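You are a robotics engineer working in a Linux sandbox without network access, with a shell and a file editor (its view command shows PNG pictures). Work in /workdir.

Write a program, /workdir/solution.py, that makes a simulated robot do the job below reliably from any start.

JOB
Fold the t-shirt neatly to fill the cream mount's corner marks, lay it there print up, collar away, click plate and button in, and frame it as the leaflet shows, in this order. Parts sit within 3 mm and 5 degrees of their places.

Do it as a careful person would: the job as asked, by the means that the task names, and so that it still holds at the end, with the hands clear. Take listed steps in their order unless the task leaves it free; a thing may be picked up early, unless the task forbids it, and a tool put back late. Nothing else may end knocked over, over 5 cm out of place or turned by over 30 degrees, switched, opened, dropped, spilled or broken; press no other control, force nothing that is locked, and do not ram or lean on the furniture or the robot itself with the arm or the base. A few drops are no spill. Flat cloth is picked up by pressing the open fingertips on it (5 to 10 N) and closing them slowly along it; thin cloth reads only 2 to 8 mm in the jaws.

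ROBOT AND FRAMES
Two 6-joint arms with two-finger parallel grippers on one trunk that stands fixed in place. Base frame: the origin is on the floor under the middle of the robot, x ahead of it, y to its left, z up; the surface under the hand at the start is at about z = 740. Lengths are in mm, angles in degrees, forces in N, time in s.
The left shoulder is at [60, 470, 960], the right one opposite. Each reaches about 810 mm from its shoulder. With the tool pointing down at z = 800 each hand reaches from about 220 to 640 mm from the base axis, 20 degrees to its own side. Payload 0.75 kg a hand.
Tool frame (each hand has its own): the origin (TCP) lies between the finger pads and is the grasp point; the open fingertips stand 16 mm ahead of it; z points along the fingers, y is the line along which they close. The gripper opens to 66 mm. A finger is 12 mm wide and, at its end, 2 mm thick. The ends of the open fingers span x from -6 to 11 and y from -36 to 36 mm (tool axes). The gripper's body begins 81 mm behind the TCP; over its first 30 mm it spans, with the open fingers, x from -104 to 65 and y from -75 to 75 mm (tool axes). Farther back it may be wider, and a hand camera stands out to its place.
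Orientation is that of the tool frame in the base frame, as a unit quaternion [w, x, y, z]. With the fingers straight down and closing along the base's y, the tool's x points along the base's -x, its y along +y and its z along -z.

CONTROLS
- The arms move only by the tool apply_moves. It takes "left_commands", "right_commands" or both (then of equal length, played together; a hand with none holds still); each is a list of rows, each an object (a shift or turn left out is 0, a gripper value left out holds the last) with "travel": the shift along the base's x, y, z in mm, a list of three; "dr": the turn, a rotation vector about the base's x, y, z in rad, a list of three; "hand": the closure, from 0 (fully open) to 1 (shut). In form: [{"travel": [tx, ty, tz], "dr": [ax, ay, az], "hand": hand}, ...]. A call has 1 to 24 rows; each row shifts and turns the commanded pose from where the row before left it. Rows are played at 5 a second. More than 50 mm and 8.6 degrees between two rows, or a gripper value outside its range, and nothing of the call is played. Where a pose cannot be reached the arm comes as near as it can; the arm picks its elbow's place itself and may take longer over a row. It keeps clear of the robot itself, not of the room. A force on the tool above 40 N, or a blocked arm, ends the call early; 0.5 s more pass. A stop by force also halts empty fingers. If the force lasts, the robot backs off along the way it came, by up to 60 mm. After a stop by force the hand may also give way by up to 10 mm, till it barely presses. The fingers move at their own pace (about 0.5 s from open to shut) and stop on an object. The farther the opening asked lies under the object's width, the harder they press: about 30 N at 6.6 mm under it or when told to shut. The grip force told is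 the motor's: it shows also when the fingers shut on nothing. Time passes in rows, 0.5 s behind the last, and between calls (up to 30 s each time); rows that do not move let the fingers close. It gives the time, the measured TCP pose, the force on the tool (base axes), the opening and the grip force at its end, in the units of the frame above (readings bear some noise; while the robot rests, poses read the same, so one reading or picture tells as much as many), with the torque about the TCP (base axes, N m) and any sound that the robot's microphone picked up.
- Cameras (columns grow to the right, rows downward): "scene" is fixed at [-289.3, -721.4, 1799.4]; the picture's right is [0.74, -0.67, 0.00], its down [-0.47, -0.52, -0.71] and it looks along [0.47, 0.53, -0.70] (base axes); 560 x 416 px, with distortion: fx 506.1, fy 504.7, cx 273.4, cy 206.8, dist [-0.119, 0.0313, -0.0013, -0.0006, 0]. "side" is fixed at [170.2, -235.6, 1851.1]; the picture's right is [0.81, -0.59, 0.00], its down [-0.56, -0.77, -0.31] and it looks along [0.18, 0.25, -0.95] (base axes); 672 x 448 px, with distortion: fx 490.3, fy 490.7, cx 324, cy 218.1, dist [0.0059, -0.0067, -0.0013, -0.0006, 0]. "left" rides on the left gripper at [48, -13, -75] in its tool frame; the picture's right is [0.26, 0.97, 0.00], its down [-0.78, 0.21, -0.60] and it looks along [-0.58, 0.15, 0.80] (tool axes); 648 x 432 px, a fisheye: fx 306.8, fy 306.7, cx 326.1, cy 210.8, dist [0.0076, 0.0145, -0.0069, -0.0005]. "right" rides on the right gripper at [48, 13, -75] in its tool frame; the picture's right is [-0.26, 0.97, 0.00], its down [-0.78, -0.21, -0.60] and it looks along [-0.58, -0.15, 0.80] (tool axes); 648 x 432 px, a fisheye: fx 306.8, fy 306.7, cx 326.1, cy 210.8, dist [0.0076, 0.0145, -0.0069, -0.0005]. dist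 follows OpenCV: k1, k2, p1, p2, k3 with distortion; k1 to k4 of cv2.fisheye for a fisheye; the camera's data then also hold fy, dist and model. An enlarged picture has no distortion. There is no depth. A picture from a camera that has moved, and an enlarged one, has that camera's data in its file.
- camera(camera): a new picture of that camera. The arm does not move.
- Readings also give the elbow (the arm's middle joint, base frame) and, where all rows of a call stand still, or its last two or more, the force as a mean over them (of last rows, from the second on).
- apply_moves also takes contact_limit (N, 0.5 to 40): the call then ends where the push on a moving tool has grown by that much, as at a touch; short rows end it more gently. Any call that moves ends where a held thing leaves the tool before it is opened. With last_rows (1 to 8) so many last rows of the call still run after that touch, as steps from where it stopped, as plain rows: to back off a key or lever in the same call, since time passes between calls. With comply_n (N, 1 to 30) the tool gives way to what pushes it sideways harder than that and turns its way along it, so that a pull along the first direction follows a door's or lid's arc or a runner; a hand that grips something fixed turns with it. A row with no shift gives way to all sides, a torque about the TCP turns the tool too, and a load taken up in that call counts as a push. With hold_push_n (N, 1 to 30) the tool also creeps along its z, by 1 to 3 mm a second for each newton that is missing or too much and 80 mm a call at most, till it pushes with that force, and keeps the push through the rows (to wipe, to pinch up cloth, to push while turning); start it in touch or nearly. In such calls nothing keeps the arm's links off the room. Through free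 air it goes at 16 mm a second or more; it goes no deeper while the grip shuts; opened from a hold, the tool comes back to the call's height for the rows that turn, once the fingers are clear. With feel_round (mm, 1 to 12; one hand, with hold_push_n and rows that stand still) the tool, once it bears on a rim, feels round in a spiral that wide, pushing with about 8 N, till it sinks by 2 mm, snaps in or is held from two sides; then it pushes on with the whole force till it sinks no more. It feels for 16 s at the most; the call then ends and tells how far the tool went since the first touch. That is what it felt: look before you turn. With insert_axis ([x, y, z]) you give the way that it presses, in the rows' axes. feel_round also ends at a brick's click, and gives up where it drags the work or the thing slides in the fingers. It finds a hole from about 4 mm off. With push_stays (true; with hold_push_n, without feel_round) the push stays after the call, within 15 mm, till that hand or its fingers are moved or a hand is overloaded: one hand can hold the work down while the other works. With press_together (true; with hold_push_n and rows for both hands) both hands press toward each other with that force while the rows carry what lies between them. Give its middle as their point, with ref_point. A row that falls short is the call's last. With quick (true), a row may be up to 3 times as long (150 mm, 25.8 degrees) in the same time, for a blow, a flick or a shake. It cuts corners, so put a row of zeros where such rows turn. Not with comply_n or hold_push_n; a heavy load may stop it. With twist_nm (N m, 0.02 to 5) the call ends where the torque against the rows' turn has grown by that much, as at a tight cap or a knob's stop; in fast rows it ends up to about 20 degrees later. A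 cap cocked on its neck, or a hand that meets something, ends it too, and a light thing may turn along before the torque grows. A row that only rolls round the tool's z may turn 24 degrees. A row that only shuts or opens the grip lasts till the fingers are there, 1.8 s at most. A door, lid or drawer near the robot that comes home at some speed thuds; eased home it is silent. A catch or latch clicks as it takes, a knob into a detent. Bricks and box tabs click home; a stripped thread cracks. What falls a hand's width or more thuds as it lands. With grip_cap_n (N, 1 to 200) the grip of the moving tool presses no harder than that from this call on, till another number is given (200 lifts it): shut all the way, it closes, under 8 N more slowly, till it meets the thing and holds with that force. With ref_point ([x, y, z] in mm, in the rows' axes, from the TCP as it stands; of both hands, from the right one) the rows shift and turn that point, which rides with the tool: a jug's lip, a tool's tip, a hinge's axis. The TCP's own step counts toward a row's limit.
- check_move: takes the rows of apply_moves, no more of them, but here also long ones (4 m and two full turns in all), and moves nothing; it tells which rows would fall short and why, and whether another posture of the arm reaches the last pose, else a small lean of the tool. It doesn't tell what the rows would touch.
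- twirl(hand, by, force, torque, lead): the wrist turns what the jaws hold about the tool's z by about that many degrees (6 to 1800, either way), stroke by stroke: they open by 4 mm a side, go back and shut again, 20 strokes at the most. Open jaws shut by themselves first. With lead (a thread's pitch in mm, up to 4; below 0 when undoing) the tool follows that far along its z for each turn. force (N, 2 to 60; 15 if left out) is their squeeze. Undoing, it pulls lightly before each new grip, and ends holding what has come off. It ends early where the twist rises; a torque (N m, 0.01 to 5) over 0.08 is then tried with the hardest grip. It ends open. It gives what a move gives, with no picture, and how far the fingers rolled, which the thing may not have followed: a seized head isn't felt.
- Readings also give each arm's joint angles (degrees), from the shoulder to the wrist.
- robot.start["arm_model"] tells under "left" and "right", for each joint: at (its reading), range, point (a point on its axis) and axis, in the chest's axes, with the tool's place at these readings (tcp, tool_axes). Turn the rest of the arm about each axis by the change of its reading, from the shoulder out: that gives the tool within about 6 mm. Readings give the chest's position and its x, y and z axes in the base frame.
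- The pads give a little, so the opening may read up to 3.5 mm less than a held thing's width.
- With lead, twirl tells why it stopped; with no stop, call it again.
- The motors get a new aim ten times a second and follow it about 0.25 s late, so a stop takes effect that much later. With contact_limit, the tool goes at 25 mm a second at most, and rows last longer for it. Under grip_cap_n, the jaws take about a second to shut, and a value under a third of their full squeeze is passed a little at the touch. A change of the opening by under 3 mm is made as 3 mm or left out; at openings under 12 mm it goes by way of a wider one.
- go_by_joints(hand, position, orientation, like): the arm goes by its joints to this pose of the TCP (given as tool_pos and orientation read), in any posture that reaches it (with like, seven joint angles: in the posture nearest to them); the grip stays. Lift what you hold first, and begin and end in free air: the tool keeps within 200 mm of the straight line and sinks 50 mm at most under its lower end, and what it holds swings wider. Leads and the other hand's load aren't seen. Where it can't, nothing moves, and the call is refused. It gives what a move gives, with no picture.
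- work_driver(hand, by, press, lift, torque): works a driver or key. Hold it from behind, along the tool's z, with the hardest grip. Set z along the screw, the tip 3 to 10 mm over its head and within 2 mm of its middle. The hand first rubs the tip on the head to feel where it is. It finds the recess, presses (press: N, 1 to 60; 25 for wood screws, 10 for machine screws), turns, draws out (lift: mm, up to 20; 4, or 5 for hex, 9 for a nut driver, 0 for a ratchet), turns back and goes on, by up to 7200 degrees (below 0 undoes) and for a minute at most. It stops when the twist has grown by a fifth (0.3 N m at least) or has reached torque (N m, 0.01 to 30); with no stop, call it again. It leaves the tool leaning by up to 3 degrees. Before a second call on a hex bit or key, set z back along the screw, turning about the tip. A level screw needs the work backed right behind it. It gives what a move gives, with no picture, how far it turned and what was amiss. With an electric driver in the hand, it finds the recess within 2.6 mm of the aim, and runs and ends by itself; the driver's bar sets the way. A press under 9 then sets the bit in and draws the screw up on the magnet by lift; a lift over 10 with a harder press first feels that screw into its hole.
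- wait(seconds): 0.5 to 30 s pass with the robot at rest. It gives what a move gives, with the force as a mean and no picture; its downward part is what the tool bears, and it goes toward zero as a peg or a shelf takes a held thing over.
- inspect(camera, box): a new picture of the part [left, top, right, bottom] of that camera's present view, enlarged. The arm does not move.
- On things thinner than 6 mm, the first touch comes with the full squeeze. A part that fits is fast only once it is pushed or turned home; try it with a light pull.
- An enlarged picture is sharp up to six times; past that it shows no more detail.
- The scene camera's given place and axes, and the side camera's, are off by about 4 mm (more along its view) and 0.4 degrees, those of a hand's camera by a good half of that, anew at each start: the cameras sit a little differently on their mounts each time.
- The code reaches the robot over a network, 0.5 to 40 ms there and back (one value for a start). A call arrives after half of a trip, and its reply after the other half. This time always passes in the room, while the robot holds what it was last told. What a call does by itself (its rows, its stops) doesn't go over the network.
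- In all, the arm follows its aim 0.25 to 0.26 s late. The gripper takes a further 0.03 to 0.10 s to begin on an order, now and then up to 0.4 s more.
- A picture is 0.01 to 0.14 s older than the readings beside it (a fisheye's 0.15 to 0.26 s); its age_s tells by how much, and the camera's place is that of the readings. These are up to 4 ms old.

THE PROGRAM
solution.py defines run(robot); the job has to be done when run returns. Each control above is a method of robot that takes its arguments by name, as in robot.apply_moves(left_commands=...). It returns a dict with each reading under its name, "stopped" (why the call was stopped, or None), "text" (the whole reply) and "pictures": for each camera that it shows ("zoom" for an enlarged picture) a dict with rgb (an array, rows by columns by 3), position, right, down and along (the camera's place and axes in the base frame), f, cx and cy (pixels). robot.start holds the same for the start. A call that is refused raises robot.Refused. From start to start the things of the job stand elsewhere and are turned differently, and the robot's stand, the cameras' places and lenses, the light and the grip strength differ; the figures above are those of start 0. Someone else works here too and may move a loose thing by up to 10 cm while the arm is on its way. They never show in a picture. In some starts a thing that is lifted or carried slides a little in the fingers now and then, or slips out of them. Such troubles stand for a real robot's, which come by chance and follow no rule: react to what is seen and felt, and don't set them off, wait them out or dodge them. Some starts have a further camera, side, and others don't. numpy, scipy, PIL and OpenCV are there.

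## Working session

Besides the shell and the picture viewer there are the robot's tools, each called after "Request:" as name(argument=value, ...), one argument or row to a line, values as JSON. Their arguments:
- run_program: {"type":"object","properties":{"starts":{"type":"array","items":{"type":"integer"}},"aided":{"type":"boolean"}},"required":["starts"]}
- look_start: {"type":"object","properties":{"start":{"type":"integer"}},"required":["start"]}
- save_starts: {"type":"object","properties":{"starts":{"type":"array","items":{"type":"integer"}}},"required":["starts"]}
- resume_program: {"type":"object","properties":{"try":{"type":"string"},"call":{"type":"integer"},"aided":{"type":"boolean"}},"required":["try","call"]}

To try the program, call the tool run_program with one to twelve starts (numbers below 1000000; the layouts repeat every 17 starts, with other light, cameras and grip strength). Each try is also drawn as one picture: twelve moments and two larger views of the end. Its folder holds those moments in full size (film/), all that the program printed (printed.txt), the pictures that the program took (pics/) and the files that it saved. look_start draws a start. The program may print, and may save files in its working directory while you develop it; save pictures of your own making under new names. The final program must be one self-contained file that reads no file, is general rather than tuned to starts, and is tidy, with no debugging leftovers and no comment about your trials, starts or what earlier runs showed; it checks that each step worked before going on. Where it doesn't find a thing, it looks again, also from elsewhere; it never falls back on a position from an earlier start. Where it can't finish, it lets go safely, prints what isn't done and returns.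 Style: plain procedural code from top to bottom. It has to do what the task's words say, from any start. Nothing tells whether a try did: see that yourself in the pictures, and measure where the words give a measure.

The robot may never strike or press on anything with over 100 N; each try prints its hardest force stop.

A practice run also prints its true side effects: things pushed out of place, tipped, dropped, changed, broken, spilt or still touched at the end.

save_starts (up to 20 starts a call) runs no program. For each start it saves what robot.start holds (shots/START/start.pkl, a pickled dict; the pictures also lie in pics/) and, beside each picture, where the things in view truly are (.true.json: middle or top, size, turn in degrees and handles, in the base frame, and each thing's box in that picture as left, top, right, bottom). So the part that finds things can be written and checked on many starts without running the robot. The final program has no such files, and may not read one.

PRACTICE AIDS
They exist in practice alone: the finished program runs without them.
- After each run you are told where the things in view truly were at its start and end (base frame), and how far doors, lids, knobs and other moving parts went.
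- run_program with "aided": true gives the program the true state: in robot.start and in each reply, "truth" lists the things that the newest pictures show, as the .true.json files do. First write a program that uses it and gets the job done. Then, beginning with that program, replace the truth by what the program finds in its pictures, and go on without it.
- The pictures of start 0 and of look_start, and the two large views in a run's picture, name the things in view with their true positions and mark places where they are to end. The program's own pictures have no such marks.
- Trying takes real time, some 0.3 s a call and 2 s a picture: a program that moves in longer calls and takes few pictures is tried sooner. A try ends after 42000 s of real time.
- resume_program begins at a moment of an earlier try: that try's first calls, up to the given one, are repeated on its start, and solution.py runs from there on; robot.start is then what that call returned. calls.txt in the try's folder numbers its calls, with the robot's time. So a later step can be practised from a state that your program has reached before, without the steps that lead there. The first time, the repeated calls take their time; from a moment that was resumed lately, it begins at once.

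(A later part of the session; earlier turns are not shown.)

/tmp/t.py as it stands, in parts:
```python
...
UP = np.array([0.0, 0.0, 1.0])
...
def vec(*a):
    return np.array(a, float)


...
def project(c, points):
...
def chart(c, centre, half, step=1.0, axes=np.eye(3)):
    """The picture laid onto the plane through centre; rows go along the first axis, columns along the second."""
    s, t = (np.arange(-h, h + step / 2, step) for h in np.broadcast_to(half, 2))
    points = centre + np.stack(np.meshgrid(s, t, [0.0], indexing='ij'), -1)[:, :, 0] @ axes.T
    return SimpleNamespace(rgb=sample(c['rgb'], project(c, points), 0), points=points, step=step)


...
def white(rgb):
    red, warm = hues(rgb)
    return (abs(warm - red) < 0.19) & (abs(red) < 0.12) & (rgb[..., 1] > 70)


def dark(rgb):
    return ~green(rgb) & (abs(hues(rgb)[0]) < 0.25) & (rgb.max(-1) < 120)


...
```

View /tmp/m.png

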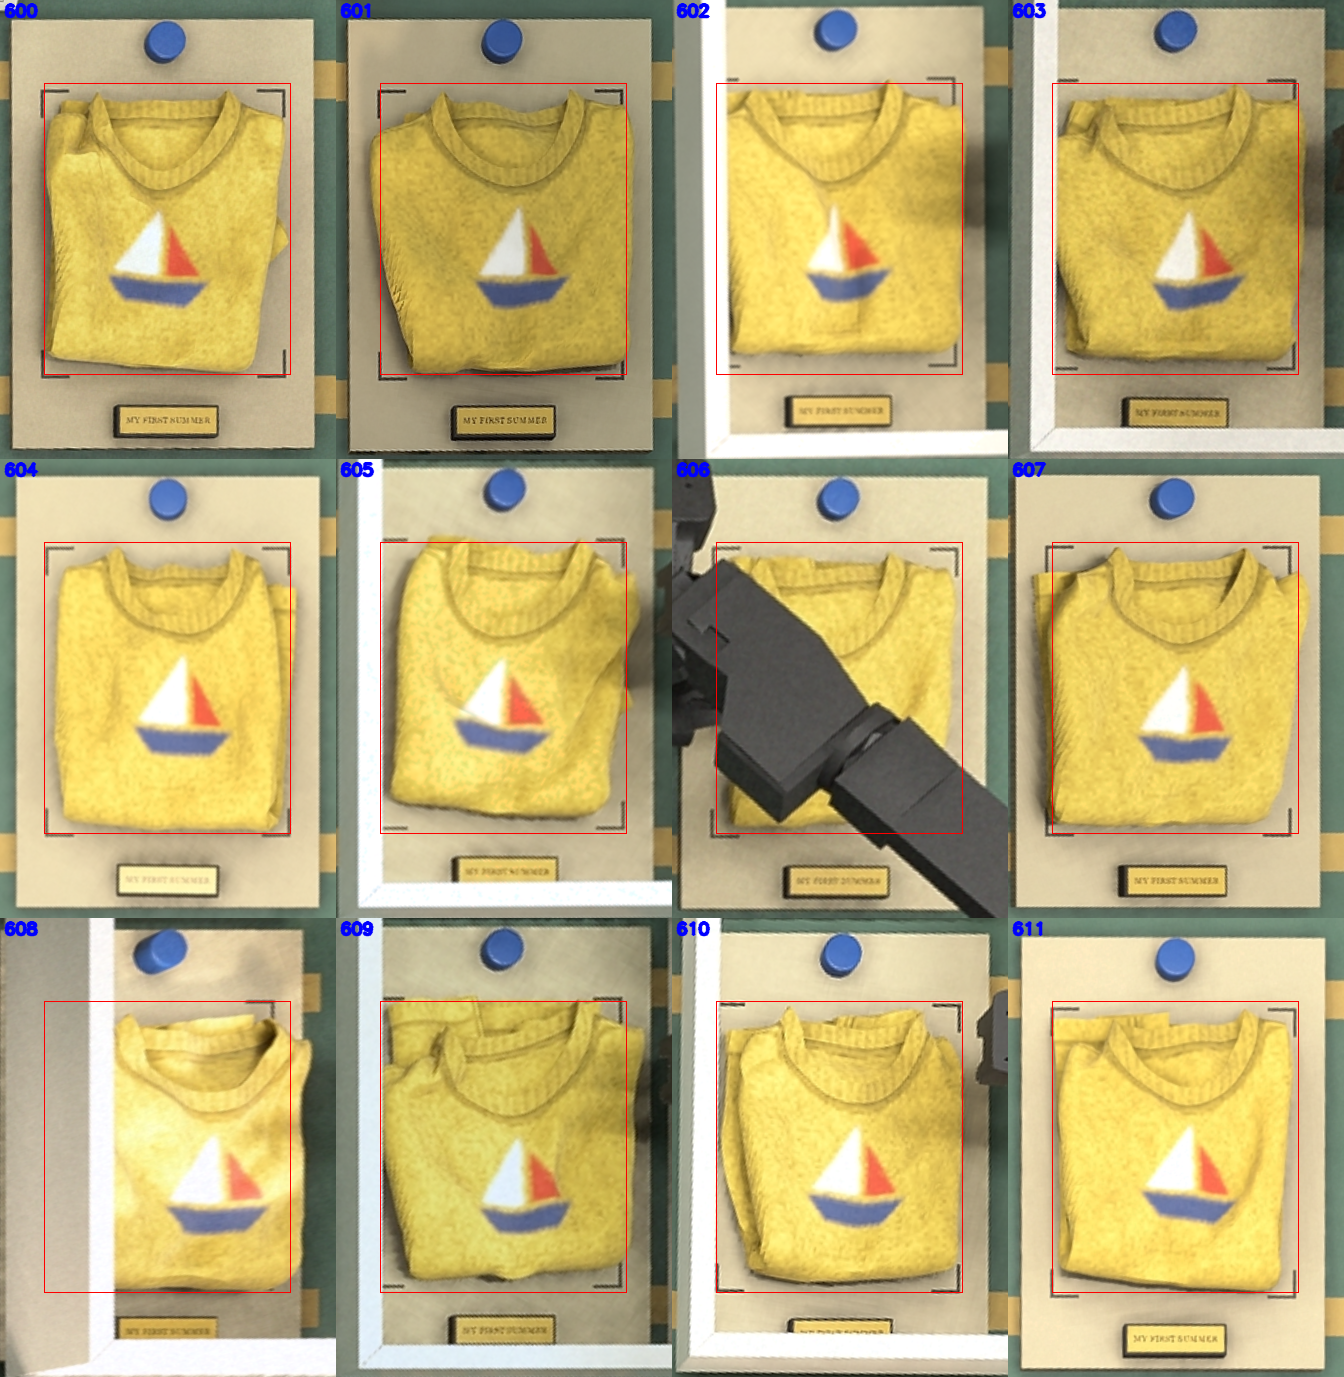

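```bash
cd /workdir; python3 - <<'EOF'
s=open('tools/ends').read()
s=s.replace("if what=='end' or g>0.5: pick=c; break","""if what=='end': pick=c; break
        W,H=c['rgb'].shape[1::-1]; q=lambda h:project(c,M+9*UP+h*vec([1,1,0],[1,-1,0],[-1,1,0],[-1,-1,0]))
        reach=max(np.ptp(q(170),axis=0)/(W,H))
        inner=chart(c,M,(130,90),2.0)
        if 0.9<reach and g>0.5 and white(inner.rgb)[abs(inner.points-M)[...,1]>60].mean()<0.3 and dark(inner.rgb).mean()<0.06: pick=c; break""")
open('tools/ends','w').write(s)
EOF
rm /tmp/m.png; tools/ends 82
```

```text
600 none
601 none
602 none
603 none
604 none
605 none
606 none
607 none
608 none
609 none
610 none
611 noneTraceback (most recent call last):
  File "/workdir/tools/ends", line 53, in <module>
    mont(ims,cols=4,w=ims[0].shape[1])
                      ~~~^^^
IndexError: list index out of range
```

View /tmp/m.png

```text
The path /tmp/m.png does not exist. Please provide a valid path.
```

```bash
cd /workdir; tail -42 runs/082_start606/calls.txt | cut -c1-40 | paste - - - ; ls runs/082_start606/pics | grep png | tail -22 | paste -s; cat dev/p_5frame.py
```

```text
270 412.3 s apply_moves	271 412.3 s inspect	272 412.4 s inspect
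273 413.5 s apply_moves	274 414.2 s apply_moves	275 415.0 s apply_moves
276 415.8 s apply_moves	277 415.8 s inspect	278 415.8 s inspect
279 416.7 s apply_moves	280 417.6 s apply_moves	281 418.3 s apply_moves
282 419.0 s apply_moves	283 419.0 s inspect	284 419.1 s inspect
285 420.1 s apply_moves	286 420.8 s apply_moves	287 421.5 s apply_moves
288 422.3 s apply_moves	289 423.0 s apply_moves	290 423.7 s apply_moves
291 425.1 s apply_moves	292 427.0 s apply_moves	293 428.1 s apply_moves
294 428.9 s apply_moves	295 430.4 s apply_moves	296 431.1 s apply_moves
297 432.7 s apply_moves	298 433.4 s apply_moves	299 434.1 s apply_moves
300 435.7 s apply_moves	301 436.4 s apply_moves	302 437.9 s apply_moves
303 438.7 s apply_moves	304 439.4 s apply_moves	305 440.9 s apply_moves
306 441.9 s apply_moves	307 443.6 s apply_moves	308 444.3 s apply_moves
309 445.9 s apply_moves	310 446.7 s apply_moves	311 449.8 s apply_moves
259_right.png	260_zoom.png	262_right.png	272_right.png	273_zoom.png	280_right.png	281_zoom.png	283_zoom.png	284_side.png	285_zoom.png	287_zoom.png	289_zoom.png	295_side.png	296_zoom.png	301_zoom.png	303_zoom.png	309_zoom.png	310_zoom.png	316_zoom.png	317_zoom.png	322_zoom.png	323_zoom.png


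# ---------------------------------------------------------------- the frame

def frame_grip(hand, frame):
    """Where and how to grip a long wall, so that the hand faces ahead once that wall is on its own side."""
    sides = [sign * frame.R[:, 1] for sign in (1, -1)]
    out = min(sides, key=lambda side: abs(norm((frame.top + FRAME[1] * side - shoulder(hand))[:2]) - 400) - 300 * SIDE[hand] * side[1])
    return frame.top + (FRAME[1] - FRAME_WALL / 2) * out - 22 * UP, attitude(angle_of(out) - 90 * SIDE[hand]), out


def holds_frame(hand):
    return abs(gap(hand) - FRAME_WALL) < 4


def take_frame(hand, frame):
    """Grips the frame by a long wall. Gives its pose in the hand, its second axis toward that wall; or None."""
    tip, R, out = frame_grip(hand, frame)
    go(hand, way(level(aim_of(hand), max(aim_of(hand)[2], 870))), way(tip + 70 * UP, R, 44),
       way(tip + 35 * UP, opening=30 if norm((tip - S.mount)[:2]) < 160 else 44))
    settle(hand, within=2.5, degrees=1.5)
    if norm(frame_grip(hand, locate_frame(frame) or frame)[0] - tip) > 8:
        return None
    if not (go(hand, way(tip, speed=60), way(), way(opening=0, rows=3), way()) and holds_frame(hand)):
        return None
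    frame = locate_frame(frame) or frame
    say('frame', hand, frame.top, round(angle_of(frame.R[:, 0]), 1), round(tilt_of(frame), 1))
    if frame.R[:, 1] @ out < 0:
        frame.R = frame.R @ about_up(180)
    return hold_of(hand, frame)


def square_for(hand):
    """The frame's axes with its long walls along x and the held one on the hand's own side."""
    return about_up(90 - 90 * SIDE[hand])


def carry_frame(hand, hold, middle, lift):
    """Carries the held frame to above a place and turns it square. False if that went wrong."""
    now = carried(hand, hold)
    first = angle_of(now.R[:, 0])
    last = nearest(angle_of(square_for(hand)[:, 0]), first, 360)
    ways = [way(*bring(hold, level(now.top, FRAME_TOP + lift), about_up(first)), speed=120)]
    for s in np.linspace(0, 1, 3 + int(abs(last - first) / 12))[1:]:
        top = level(now.top + s * (2 - s) * (middle - now.top), FRAME_TOP + lift)
        ways.append(way(*bring(hold, top, about_up(first + s * s * (last - first))), speed=150))
    return go(hand, *ways, way()) and holds_frame(hand)


def leave_frame(hand):
    go(hand, way(), way(opening=max(S.opening[hand], 26), rows=2), way(), way(aim_of(hand) + 50 * UP, speed=100))


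def shift_frame(frame, middle):
    """Moves the frame to another place on the table with the left hand."""
    hold = take_frame('left', frame)
    if hold:
        carry_frame('left', hold, middle, 22)
        now = carried('left', hold)
        if holds_frame('left'):
            tip, R = bring(hold, level(now.top, FRAME_TOP), about_up(angle_of(now.R[:, 0])))
            go('left', way(tip + 10 * UP, R, speed=150), way(tip - 2 * UP, speed=50))
    leave_frame('left')
    stand_back('left')


def frame_beyond(y):
    """Sees to it that the frame lies to the left of a line, as far as the table has room."""
    for _ in range(5):
        frame = find_frame()
        if frame.top[1] - abs(frame.R[1, :2]) @ FRAME > min(y, S.mount[1] + 595):
            return
        shift_frame(frame, vec(S.mount[0] - 30, min(y + 155, S.mount[1] + 715), 0))
    raise Stuck('the frame could not be moved out of the way')


def lower_frame(hold):
    """Lines the held frame up with the mount by sight and lets it down round it, feeling about if it catches. False if it slips."""
    def at(lift, shift=0 * UP, **options):
        return way(*bring(hold, on_mount(0, 0, FRAME_TOP + lift) + shift, square_for('right')), **options)

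    for lift in (50, 30, 16):
        go('right', at(lift, speed=80))
        settle('right', within=1, degrees=0.4)
        if not holds_frame('right'):
            return False
        seen = sight_frame(carried('right', hold), two_views(on_mount(0, 0, FRAME_TOP + lift), 215))
        say('air', lift, seen and (seen.top - S.mount, seen.top - carried('right', hold).top, np.degrees(rotvec(seen.R @ square_for('right').T))))
        hold = hold_of('right', seen) if seen else hold
    go('right', at(14, speed=80))
    settle('right', within=0.7, degrees=0.3, rounds=5)
    go('right', at(-2, speed=30), way())
    for radius in (2.5, 5):
        say('down', carried('right', hold).top - S.mount, np.degrees(rotvec(carried('right', hold).R @ square_for('right').T)))
        if carried('right', hold).top[2] < FRAME_TOP + 3.5:
            break
        go('right', *[at(1, radius * heading(angle), rows=2) for angle in range(0, 361, 45)], at(-2, rows=2), way())
    return holds_frame('right')


def feel_wall(outward, draw=0):
    """How much too high the frame's wall on one side stands, by touch. The fingertips then draw it outward by so much."""
    point = on_mount(*(outward[:2] * (FRAME - FRAME_WALL / 2)), FRAME_TOP)
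    R = within_reach('right', point - 12 * UP, attitude(bearing('right', point)))
    tip = touching(point, R, 0)
    go('right', way(tip + 30 * UP, R, 0), way(tip + 14 * UP))
    settle('right', within=2, rounds=2)
    go('right', way(tip - 2 * UP, speed=40), way(push=3, rows=2), way(push=3))
    height = tip_of('right')[2] - tip[2]
    if draw:
        go('right', way(push=7), way(aim_of('right') + draw * outward, push=7, speed=20), way(push=7, rows=2))
    go('right', way(level(aim_of('right'), tip[2] + 30)))
    return height


def frame_sits():
    """Whether all four walls of the frame stand on the table. One that rests on the mount's edge is drawn off it."""
    ways = [heading(angle) for angle in (270, 0, 90, 180)]
    for attempt in range(4):
        heights = vec(*map(feel_wall, ways))
        say('walls', heights)
        if np.ptp(heights) < 2.5 and abs(heights.mean()) < 5:
            return True
        if attempt == 3 or heights.min() < -6:
            return False
        feel_wall(ways[heights.argmax()], 9)


def set_frame():
    """Sets the frame round the mount; the left hand brings it within the right one's reach first."""
    relay, near = vec(min(S.mount[0] - 10, 490), max(S.mount[1] + 235, 0), 0), None
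    for _ in range(7):
        frame, near = find_frame(near), None
        if norm((frame_grip('right', frame)[0] - shoulder('right'))[:2]) > 600:
            shift_frame(frame, relay)
            continue
        hold = take_frame('right', frame)
        lowered = hold and carry_frame('right', hold, S.mount, 68) and lower_frame(hold)
        leave_frame('right')
        sits = lowered and frame_sits()
        stand_back('right')
        say('sits', sits, lowered and seen_frame())
        if sits:
            return
        if lowered:
            near = SimpleNamespace(top=on_mount(0, 0, FRAME_TOP), R=np.eye(3))
    raise Stuck('the frame does not sit round the mount')
```

```bash
cd /workdir; python3 - <<'EOF'
import re
s=open('tools/ends').read()
a=s.index("        W,H=c['rgb']"); b=s.index("    if pick is None")
s=s[:a]+"        if num(f)<limit: pick=c; break\n"+s[b:]
s=s.replace("    pick=None\n","""    pick=None; num=lambda f:int(os.path.basename(f).split('_')[0])
    last=max(map(num,glob.glob(d+'*_right.png'))); limit=min([n for n in map(num,glob.glob(d+'*_%s.png'%name)) if n>last] or [9999])
""")
open('tools/ends','w').write(s)
EOF
tools/ends 82
```

```text
600 366 size 172 x 149 off [-0.7  0.1] yaw -0.3 fill 0.87 beyond marks -1 blue 461
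601 307 size 172 x 163 off [-1.3  0.3] yaw 0.5 fill 0.88 beyond marks 6 blue 446
602 276 size 168 x 163 off [1.7 2.8] yaw 0.7 fill 0.89 beyond marks 9 blue 336
603 342 size 169 x 163 off [-0.9  2.1] yaw 0.0 fill 0.88 beyond marks 7 blue 391
604 301 size 172 x 149 off [-0.4 -4.4] yaw -0.9 fill 0.90 beyond marks 3 blue 441
605 311 size 172 x 149 off [ 2.1 -6. ] yaw -2.4 fill 0.88 beyond marks 6 blue 440
606 283 size 168 x 149 off [-0.9  0.9] yaw 0.8 fill 0.90 beyond marks -0 blue 436
607 297 size 171 x 170 off [0.7 0.8] yaw 0.5 fill 0.85 beyond marks 10 blue 418
608 405 size 170 x 134 off [  8.4 -25.2] yaw -0.9 fill 0.91 beyond marks 17 blue 326
609 328 size 178 x 166 off [-0.5 -0.9] yaw -2.6 fill 0.86 beyond marks 10 blue 388
610 320 size 169 x 149 off [-1.2 -0. ] yaw 0.0 fill 0.89 beyond marks -2 blue 429
611 311 size 173 x 148 off [-2.3  0.9] yaw 1.2 fill 0.90 beyond marks 0 blue 418
```

View /tmp/m.png

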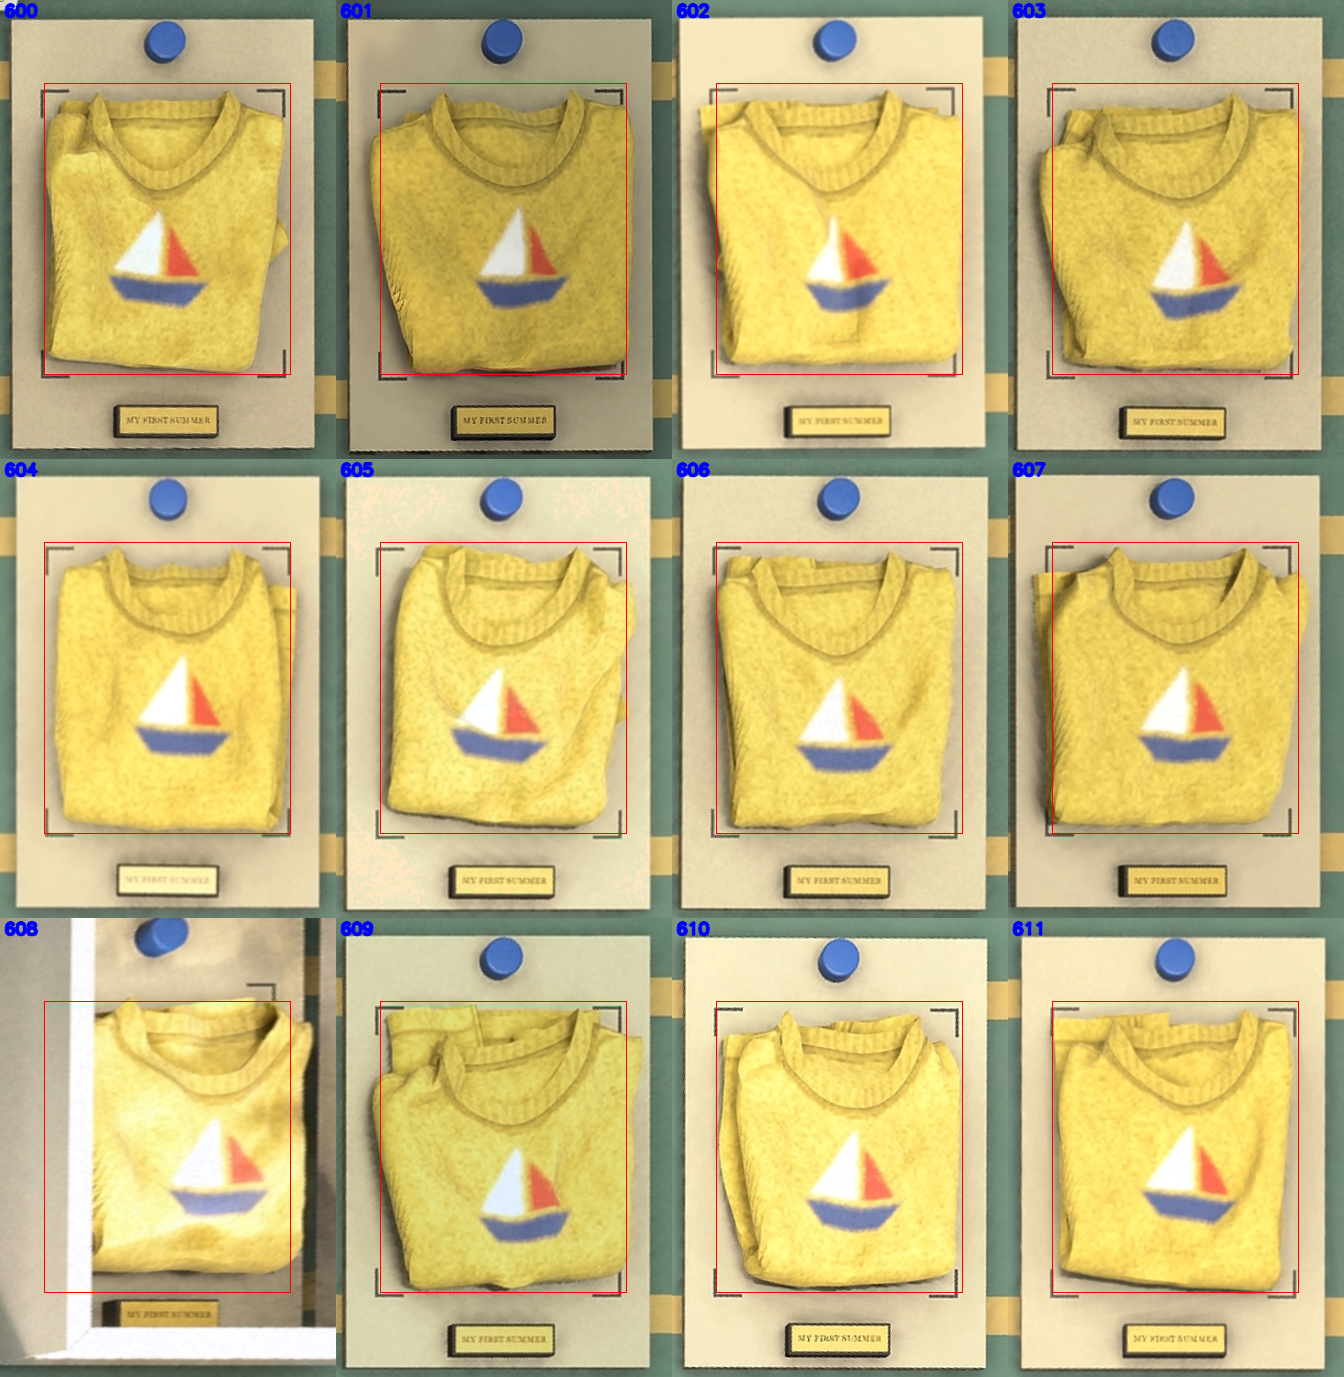

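```bash
cd /workdir; python3 - <<'EOF'
s=open('tools/ends').read()
s=s.replace("name='side' if os.path.exists(d+'000_side.json') else 'scene'","name=min((n for n in ('side','scene') if os.path.exists(d+'000_%s.json'%n)),key=lambda n:json.load(open(d+'000_%s.json'%n))['along'][2])")
open('tools/ends','w').write(s)
EOF
tools/ends 82 packet 608,609; md5sum solution.py
```

```text
608 374 size 156 x 151 off [-2.7  0.5] yaw 2.7 fill 0.71 beyond marks 2 blue 312
609 328 size 178 x 166 off [-0.5 -0.9] yaw -2.6 fill 0.86 beyond marks 10 blue 388
1d82f1b7ea7ca104a26e9daafbef7707  solution.py
```

View /tmp/m.png

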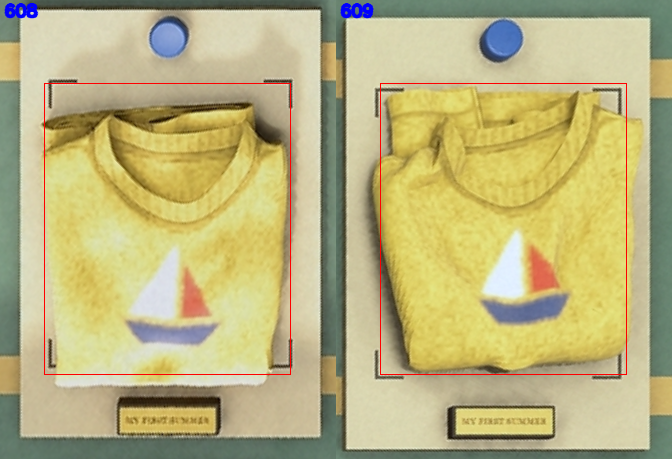

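Request:
run_program(
  starts=[612,613,614,615,616,617,620,626,629,631,632,633],
)

```text
start 612: the program ran to its end; ended at 434 s after 293 calls; force stops 0; side effects: none; picture: runs/083_start612/film.png
truly, at the start (base frame, mm): yellow baby t-shirt middle [451.0, 34.0, 763.0], its own corners (two of the hem, then the upper outer ends) [[493.0, -27.0, 775.0], [345.0, 9.0, 742.0], [461.0, 131.0, 741.0], [516.0, -15.0, 767.0]], the middle of its top edge [504.0, -27.0, 742.0], 25% lying open; open box frame middle [417.0, 362.0, 764.0], turned -8.0 degrees; keepsake plate middle [308.0, -364.0, 749.0], turned -121.0 degrees; keepsake button middle [310.0, -100.0, 748.0], turned 101.0 degrees; peg holder middle [233.0, -252.0, 744.0], turned -90.0 degrees; leaflet middle [734.0, 12.0, 873.0], turned -86.0 degrees
truly, at the end (base frame, mm): yellow baby t-shirt middle [401.0, -252.0, 762.0], its own corners (two of the hem, then the upper outer ends) [[480.0, -240.0, 758.0], [485.0, -267.0, 765.0], [404.0, -276.0, 758.0], [409.0, -210.0, 758.0]], the middle of its top edge [474.0, -249.0, 767.0], 26% lying open; open box frame middle [411.0, -247.0, 764.0], turned 90.0 degrees; keepsake plate middle [291.0, -247.0, 750.0], turned -90.0 degrees; keepsake button middle [529.0, -247.0, 751.0], turned 71.0 degrees
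Done.

start 613: the program ran to its end; ended at 420 s after 305 calls; force stops 0; side effects: none; picture: runs/083_start613/film.png
truly, at the start (base frame, mm): yellow baby t-shirt middle [513.0, 73.0, 763.0], its own corners (two of the hem, then the upper outer ends) [[569.0, 24.0, 775.0], [417.0, 22.0, 742.0], [499.0, 168.0, 741.0], [588.0, 41.0, 767.0]], the middle of its top edge [579.0, 28.0, 742.0], 25% lying open; open box frame middle [546.0, 376.0, 764.0], turned -80.0 degrees; keepsake plate middle [593.0, -114.0, 748.0], turned -100.0 degrees; keepsake button middle [363.0, -365.0, 748.0], turned 170.0 degrees; peg holder middle [333.0, -253.0, 744.0], turned -90.0 degrees
truly, at the end (base frame, mm): yellow baby t-shirt middle [502.0, -248.0, 762.0], its own corners (two of the hem, then the upper outer ends) [[575.0, -234.0, 762.0], [578.0, -259.0, 759.0], [511.0, -301.0, 758.0], [502.0, -256.0, 755.0]], the middle of its top edge [585.0, -242.0, 760.0], 25% lying open; open box frame middle [510.0, -248.0, 764.0], turned -90.0 degrees; keepsake plate middle [391.0, -247.0, 750.0], turned -90.0 degrees; keepsake button middle [629.0, -248.0, 751.0], turned 174.0 degrees
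Done.

start 614: the program ran to its end; ended at 501 s after 339 calls; force stops 0; side effects: none; picture: runs/083_start614/film.png
truly, at the start (base frame, mm): yellow baby t-shirt middle [536.0, 28.0, 763.0], its own corners (two of the hem, then the upper outer ends) [[577.0, -33.0, 775.0], [430.0, 4.0, 742.0], [546.0, 125.0, 741.0], [601.0, -21.0, 767.0]], the middle of its top edge [589.0, -32.0, 742.0], 25% lying open; open box frame middle [466.0, 253.0, 764.0], turned -93.0 degrees; keepsake plate middle [317.0, -222.0, 748.0], turned 51.0 degrees; keepsake button middle [371.0, -127.0, 748.0], turned -29.0 degrees; peg holder middle [333.0, -353.0, 744.0], turned -90.0 degrees
truly, at the end (base frame, mm): yellow baby t-shirt middle [501.0, -347.0, 762.0], its own corners (two of the hem, then the upper outer ends) [[589.0, -325.0, 771.0], [588.0, -357.0, 763.0], [493.0, -378.0, 758.0], [494.0, -302.0, 758.0]], the middle of its top edge [576.0, -341.0, 771.0], 26% lying open; open box frame middle [511.0, -348.0, 764.0], turned -90.0 degrees; keepsake plate middle [391.0, -348.0, 750.0], turned -91.0 degrees; keepsake button middle [629.0, -348.0, 751.0], turned -67.0 degrees
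Done.

start 615: the program ran to its end; ended at 428 s after 293 calls; force stops 0; side effects: none; picture: runs/083_start615/film.png
truly, at the start (base frame, mm): yellow baby t-shirt middle [463.0, 123.0, 763.0], its own corners (two of the hem, then the upper outer ends) [[519.0, 74.0, 775.0], [367.0, 72.0, 742.0], [449.0, 218.0, 741.0], [538.0, 91.0, 767.0]], the middle of its top edge [529.0, 78.0, 742.0], 25% lying open; open box frame middle [541.0, 405.0, 764.0], turned -4.0 degrees; keepsake plate middle [396.0, -79.0, 749.0], turned 90.0 degrees; keepsake button middle [275.0, -337.0, 748.0], turned -88.0 degrees; peg holder middle [283.0, -203.0, 744.0], turned -90.0 degrees
truly, at the end (base frame, mm): yellow baby t-shirt middle [449.0, -197.0, 762.0], its own corners (two of the hem, then the upper outer ends) [[536.0, -189.0, 759.0], [529.0, -205.0, 758.0], [445.0, -214.0, 761.0], [468.0, -149.0, 759.0]], the middle of its top edge [519.0, -196.0, 758.0], 27% lying open; open box frame middle [461.0, -196.0, 764.0], turned -90.0 degrees; keepsake plate middle [341.0, -198.0, 750.0], turned -90.0 degrees; keepsake button middle [579.0, -198.0, 751.0], turned -31.0 degrees
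Done.

start 616: the program ran to its end; ended at 514 s after 375 calls; force stops 0; side effects: none; picture: runs/083_start616/film.png
truly, at the start (base frame, mm): yellow baby t-shirt middle [513.0, -127.0, 763.0], its own corners (two of the hem, then the upper outer ends) [[569.0, -176.0, 775.0], [417.0, -178.0, 742.0], [499.0, -32.0, 741.0], [588.0, -159.0, 767.0]], the middle of its top edge [579.0, -172.0, 742.0], 25% lying open; open box frame middle [529.0, 120.0, 764.0], turned 92.0 degrees; keepsake plate middle [473.0, -260.0, 748.0], turned -100.0 degrees; keepsake button middle [317.0, -188.0, 748.0], turned -140.0 degrees; peg holder middle [333.0, -453.0, 744.0], turned -90.0 degrees
truly, at the end (base frame, mm): yellow baby t-shirt middle [501.0, -442.0, 764.0], its own corners (two of the hem, then the upper outer ends) [[560.0, -406.0, 759.0], [578.0, -448.0, 758.0], [502.0, -489.0, 758.0], [506.0, -383.0, 758.0]], the middle of its top edge [582.0, -436.0, 767.0], 24% lying open; open box frame middle [511.0, -447.0, 764.0], turned 90.0 degrees; keepsake plate middle [391.0, -448.0, 750.0], turned -91.0 degrees; keepsake button middle [629.0, -448.0, 751.0], turned 104.0 degrees; peg holder middle [333.0, -453.0, 744.0], turned -90.0 degrees
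Done.

start 617: the program ran to its end; ended at 535 s after 381 calls; force stops 0; side effects: none; picture: runs/083_start617/film.png
truly, at the start (base frame, mm): yellow baby t-shirt middle [470.0, -33.0, 763.0], its own corners (two of the hem, then the upper outer ends) [[535.0, -68.0, 774.0], [391.0, -110.0, 752.0], [435.0, 62.0, 741.0], [553.0, -45.0, 767.0]], the middle of its top edge [545.0, -64.0, 742.0], 26% lying open; open box frame middle [450.0, 294.0, 764.0], turned 5.0 degrees; keepsake plate middle [409.0, -146.0, 747.0], turned -103.0 degrees; keepsake button middle [318.0, -327.0, 748.0], turned 86.0 degrees; peg holder middle [283.0, -303.0, 744.0], turned -90.0 degrees; leaflet middle [706.0, 1.0, 873.0], turned -92.0 degrees
truly, at the end (base frame, mm): yellow baby t-shirt middle [457.0, -300.0, 762.0], its own corners (two of the hem, then the upper outer ends) [[540.0, -284.0, 753.0], [520.0, -323.0, 762.0], [477.0, -352.0, 759.0], [472.0, -266.0, 758.0]], the middle of its top edge [542.0, -293.0, 764.0], 26% lying open; open box frame middle [461.0, -296.0, 764.0], turned -90.0 degrees; keepsake plate middle [341.0, -298.0, 750.0], turned -90.0 degrees; keepsake button middle [579.0, -298.0, 751.0], turned -95.0 degrees
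Done.

start 620: the program ran to its end; ended at 500 s after 367 calls; force stops 0; side effects: none; picture: runs/083_start620/film.png
truly, at the start (base frame, mm): yellow baby t-shirt middle [471.0, -216.0, 763.0], its own corners (two of the hem, then the upper outer ends) [[535.0, -253.0, 774.0], [386.0, -289.0, 745.0], [438.0, -122.0, 741.0], [553.0, -231.0, 767.0]], the middle of its top edge [545.0, -250.0, 742.0], 26% lying open; open box frame middle [428.0, 134.0, 764.0], turned 101.0 degrees; keepsake plate middle [401.0, -323.0, 748.0], turned 39.0 degrees; keepsake button middle [318.0, -117.0, 748.0], turned 48.0 degrees; peg holder middle [283.0, -503.0, 744.0], turned -90.0 degrees; leaflet middle [739.0, -115.0, 873.0], turned -96.0 degrees
truly, at the end (base frame, mm): yellow baby t-shirt middle [452.0, -491.0, 762.0], its own corners (two of the hem, then the upper outer ends) [[530.0, -482.0, 760.0], [540.0, -508.0, 758.0], [452.0, -553.0, 762.0], [455.0, -482.0, 763.0]], the middle of its top edge [529.0, -488.0, 766.0], 25% lying open; open box frame middle [459.0, -497.0, 764.0], turned 90.0 degrees; keepsake plate middle [341.0, -498.0, 750.0], turned -90.0 degrees; keepsake button middle [579.0, -497.0, 751.0], turned -9.0 degrees; peg holder middle [283.0, -503.0, 744.0], turned -90.0 degrees
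Done.

start 626: the program ran to its end; ended at 502 s after 350 calls; force stops 0; side effects: none; picture: runs/083_start626/film.png
truly, at the start (base frame, mm): yellow baby t-shirt middle [555.0, -116.0, 763.0], its own corners (two of the hem, then the upper outer ends) [[610.0, -166.0, 775.0], [458.0, -164.0, 742.0], [543.0, -19.0, 741.0], [629.0, -149.0, 767.0]], the middle of its top edge [620.0, -163.0, 742.0], 25% lying open; open box frame middle [553.0, 200.0, 764.0], turned -2.0 degrees; keepsake plate middle [393.0, -147.0, 748.0], turned 61.0 degrees; keepsake button middle [359.0, -270.0, 748.0], turned 39.0 degrees; peg holder middle [383.0, -402.0, 744.0], turned -90.0 degrees
truly, at the end (base frame, mm): yellow baby t-shirt middle [553.0, -390.0, 762.0], its own corners (two of the hem, then the upper outer ends) [[633.0, -372.0, 759.0], [635.0, -392.0, 762.0], [557.0, -398.0, 761.0], [556.0, -329.0, 758.0]], the middle of its top edge [634.0, -401.0, 764.0], 26% lying open; open box frame middle [560.0, -396.0, 764.0], turned -90.0 degrees; keepsake plate middle [441.0, -397.0, 750.0], turned -90.0 degrees; keepsake button middle [679.0, -397.0, 751.0], turned 15.0 degrees; peg holder middle [383.0, -402.0, 744.0], turned -90.0 degrees
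Done.

start 629: the program ran to its end; ended at 444 s after 296 calls; force stops 0; side effects: none; picture: runs/083_start629/film.png
truly, at the start (base frame, mm): yellow baby t-shirt middle [451.0, 34.0, 763.0], its own corners (two of the hem, then the upper outer ends) [[493.0, -27.0, 775.0], [345.0, 8.0, 742.0], [461.0, 130.0, 741.0], [516.0, -16.0, 767.0]], the middle of its top edge [504.0, -27.0, 742.0], 25% lying open; open box frame middle [418.0, 362.0, 764.0], turned -8.0 degrees; keepsake plate middle [308.0, -364.0, 749.0], turned -121.0 degrees; keepsake button middle [310.0, -100.0, 748.0], turned 101.0 degrees; peg holder middle [233.0, -253.0, 744.0], turned -90.0 degrees
truly, at the end (base frame, mm): yellow baby t-shirt middle [401.0, -247.0, 763.0], its own corners (two of the hem, then the upper outer ends) [[473.0, -232.0, 760.0], [472.0, -262.0, 765.0], [405.0, -296.0, 757.0], [417.0, -222.0, 760.0]], the middle of its top edge [486.0, -252.0, 755.0], 25% lying open; open box frame middle [410.0, -247.0, 764.0], turned -90.0 degrees; keepsake plate middle [291.0, -248.0, 750.0], turned -90.0 degrees; keepsake button middle [529.0, -248.0, 751.0], turned 72.0 degrees
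Done.

start 631: the program ran to its end; ended at 488 s after 344 calls; force stops 0; side effects: none; picture: runs/083_start631/film.png
truly, at the start (base frame, mm): yellow baby t-shirt middle [536.0, 29.0, 763.0], its own corners (two of the hem, then the upper outer ends) [[577.0, -32.0, 775.0], [430.0, 4.0, 742.0], [546.0, 125.0, 741.0], [601.0, -21.0, 767.0]], the middle of its top edge [589.0, -32.0, 742.0], 25% lying open; open box frame middle [466.0, 253.0, 764.0], turned -93.0 degrees; keepsake plate middle [317.0, -222.0, 748.0], turned 51.0 degrees; keepsake button middle [371.0, -127.0, 748.0], turned -29.0 degrees; peg holder middle [333.0, -352.0, 744.0], turned -90.0 degrees; leaflet middle [777.0, -172.0, 873.0], turned -90.0 degrees
truly, at the end (base frame, mm): yellow baby t-shirt middle [501.0, -349.0, 762.0], its own corners (two of the hem, then the upper outer ends) [[591.0, -336.0, 759.0], [589.0, -367.0, 759.0], [506.0, -388.0, 758.0], [517.0, -325.0, 758.0]], the middle of its top edge [571.0, -343.0, 758.0], 28% lying open; open box frame middle [511.0, -349.0, 764.0], turned -90.0 degrees; keepsake plate middle [391.0, -347.0, 750.0], turned -90.0 degrees; keepsake button middle [629.0, -347.0, 751.0], turned -56.0 degrees
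Done.

start 632: the program ran to its end; ended at 415 s after 290 calls; force stops 0; side effects: none; picture: runs/083_start632/film.png
truly, at the start (base frame, mm): yellow baby t-shirt middle [463.0, 123.0, 763.0], its own corners (two of the hem, then the upper outer ends) [[519.0, 74.0, 775.0], [367.0, 72.0, 742.0], [449.0, 218.0, 741.0], [538.0, 91.0, 767.0]], the middle of its top edge [529.0, 78.0, 742.0], 25% lying open; open box frame middle [541.0, 405.0, 764.0], turned -4.0 degrees; keepsake plate middle [396.0, -79.0, 749.0], turned 90.0 degrees; keepsake button middle [275.0, -337.0, 748.0], turned -88.0 degrees; peg holder middle [283.0, -203.0, 744.0], turned -90.0 degrees
truly, at the end (base frame, mm): yellow baby t-shirt middle [449.0, -194.0, 763.0], its own corners (two of the hem, then the upper outer ends) [[524.0, -193.0, 759.0], [520.0, -216.0, 759.0], [451.0, -229.0, 758.0], [458.0, -156.0, 760.0]], the middle of its top edge [528.0, -192.0, 763.0], 24% lying open; open box frame middle [461.0, -196.0, 764.0], turned -90.0 degrees; keepsake plate middle [341.0, -198.0, 750.0], turned -90.0 degrees; keepsake button middle [579.0, -198.0, 751.0], turned -35.0 degrees
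Done.

start 633: the program ran to its end; ended at 533 s after 385 calls; force stops 0; side effects: none; picture: runs/083_start633/film.png
truly, at the start (base frame, mm): yellow baby t-shirt middle [513.0, -127.0, 763.0], its own corners (two of the hem, then the upper outer ends) [[569.0, -176.0, 775.0], [417.0, -177.0, 742.0], [499.0, -31.0, 741.0], [588.0, -159.0, 767.0]], the middle of its top edge [579.0, -172.0, 742.0], 25% lying open; open box frame middle [529.0, 120.0, 764.0], turned 92.0 degrees; keepsake plate middle [474.0, -260.0, 748.0], turned -100.0 degrees; keepsake button middle [317.0, -188.0, 748.0], turned -140.0 degrees; peg holder middle [333.0, -452.0, 744.0], turned -90.0 degrees
truly, at the end (base frame, mm): yellow baby t-shirt middle [504.0, -441.0, 763.0], its own corners (two of the hem, then the upper outer ends) [[587.0, -425.0, 759.0], [582.0, -455.0, 764.0], [505.0, -449.0, 766.0], [516.0, -401.0, 758.0]], the middle of its top edge [583.0, -450.0, 768.0], 24% lying open; open box frame middle [509.0, -446.0, 764.0], turned 90.0 degrees; keepsake plate middle [391.0, -447.0, 750.0], turned -90.0 degrees; keepsake button middle [629.0, -447.0, 751.0], turned 174.0 degrees; peg holder middle [333.0, -452.0, 744.0], turned -90.0 degrees
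Done.
```

```bash
cd /workdir; md5sum solution.py; rm -f /tmp/m.png; tools/ends 83
```

```text
1d82f1b7ea7ca104a26e9daafbef7707  solution.py
612 302 size 170 x 150 off [ 3.3 -4.5] yaw -0.5 fill 0.77 beyond marks 3 blue 375
613 267 size 169 x 152 off [-0.9  0. ] yaw 0.4 fill 0.89 beyond marks -0 blue 466
614 318 size 173 x 162 off [-0.7  2.4] yaw 2.8 fill 0.89 beyond marks 7 blue 448
615 263 size 172 x 158 off [-3.   5.6] yaw 0.0 fill 0.91 beyond marks 8 blue 374
616 358 size 170 x 151 off [-1.9 -1.1] yaw 0.9 fill 0.86 beyond marks -0 blue 469
617 361 size 174 x 165 off [ 0.5 -0.7] yaw 0.0 fill 0.88 beyond marks 7 blue 433
620 348 size 171 x 154 off [0.6 3.9] yaw 1.5 fill 0.89 beyond marks 6 blue 454
626 328 size 170 x 156 off [-1.8  2.1] yaw 2.9 fill 0.90 beyond marks 7 blue 365
629 262 size 172 x 157 off [-1.8 -3.1] yaw 0.6 fill 0.88 beyond marks 5 blue 435
631 319 size 174 x 152 off [0. 2.] yaw 0.6 fill 0.91 beyond marks 2 blue 339
632 268 size 175 x 146 off [-4.4 -0. ] yaw 0.0 fill 0.87 beyond marks 2 blue 370
633 361 size 167 x 147 off [-2.   3.4] yaw 2.3 fill 0.93 beyond marks 4 blue 321
```

View /tmp/m.png

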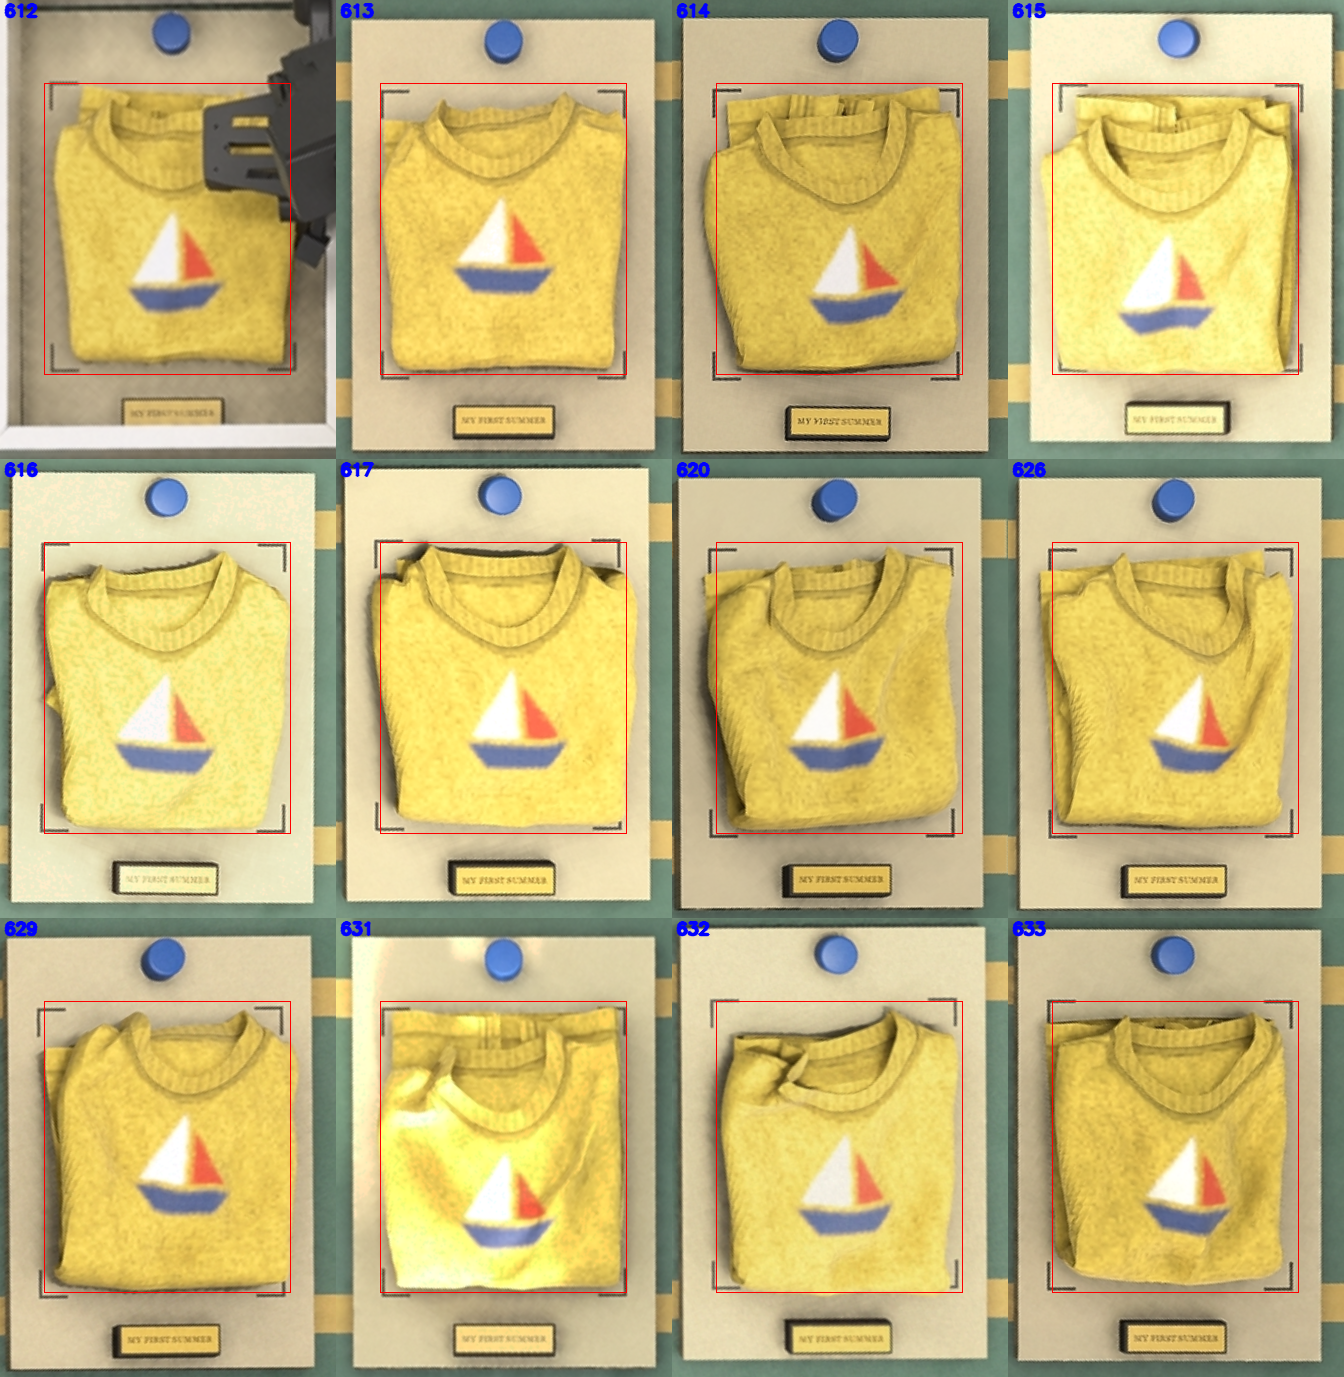

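```bash
cd /workdir; cat dev/full_noside.txt; echo; for d in $(grep -l "pop('side'\|!= 'side'\|del .*side" runs/*/solution.py | cut -d/ -f2); do echo -n "$d: "; tail -1 runs/$d/printed.txt | cut -c1-80; echo; done | grep . | tail -30; for s in 600 601 602 603 604 605 606 607 608 609 610 611; do python3 -c "
import json
print($s,[round(json.load(open('runs/082_start$s/pics/000_%s.json'%n))['along'][2],2) for n in ('scene','side')],end='; ')"; done
```

```text
job = run
def run(r):
    global begin
    if start_no() % 3 == 0: r.start['pictures'].pop('side', None)
    dev_begin(r); begin=lambda g: None
    main(r,lambda: job(robot)); done()

069_start409: Not done: set the frame (the frame does not sit round the mount).
069_start410: Not done: fold the shirt, lay it on the mount, click the plate in, click the but
069_start411: Done.
069_start412: Done.
069_start413: Done.
069_start414: Not done: fold the shirt, lay it on the mount, click the plate in, click the but
072_start500: Done.
072_start501: Not done: fold the shirt, lay it on the mount, click the plate in, click the but
072_start502: Done.
072_start503: Done.
072_start504: Done.
072_start505: Done.
072_start506: Done.
072_start507: Not done: fold the shirt, lay it on the mount, click the plate in, click the but
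072_start508: Done.
072_start509: Done.
072_start510: Done.
072_start511: Done.
078_start564: 
078_start565: STUCK the shirt could not be spread out
078_start566: 
078_start567: 
078_start568: STUCK the shirt could not be spread out
078_start570: STUCK the shirt could not be spread out
078_start571: STUCK the shirt could not be spread out
078_start572: 
078_start573: 
078_start574: 
078_start575: 
078_start586: 
600 [-0.75, -0.97]; 601 [-0.6, -0.94]; 602 [-0.71, -0.98]; 603 [-0.77, -0.98]; 604 [-0.79, -0.96]; 605 [-0.78, -0.95]; 606 [-0.74, -0.96]; 607 [-0.66, -0.96]; 608 [-0.85, -0.77]; 609 [-0.71, -0.96]; 610 [-0.68, -0.96]; 611 [-0.63, -0.94]; 
```

```bash
cd /workdir; mkdir -p old/dev18 && cp dev/*.py old/dev18/; sed "s/    if start_no() % 3 == 0: r.start/    r.start/" dev/full_noside.txt > dev/noside.txt; tools/b < dev/noside.txt; tail -7 solution.py
```

```text
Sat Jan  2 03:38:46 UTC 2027
    return frame and (frame.top - S.mount, round(tilt_of(frame), 1), round(nearest(angle_of(frame.R[:, 0]), 0), 1))
job = run
def run(r):
    global begin
    r.start['pictures'].pop('side', None)
    dev_begin(r); begin=lambda g: None
    main(r,lambda: job(robot)); done()
```

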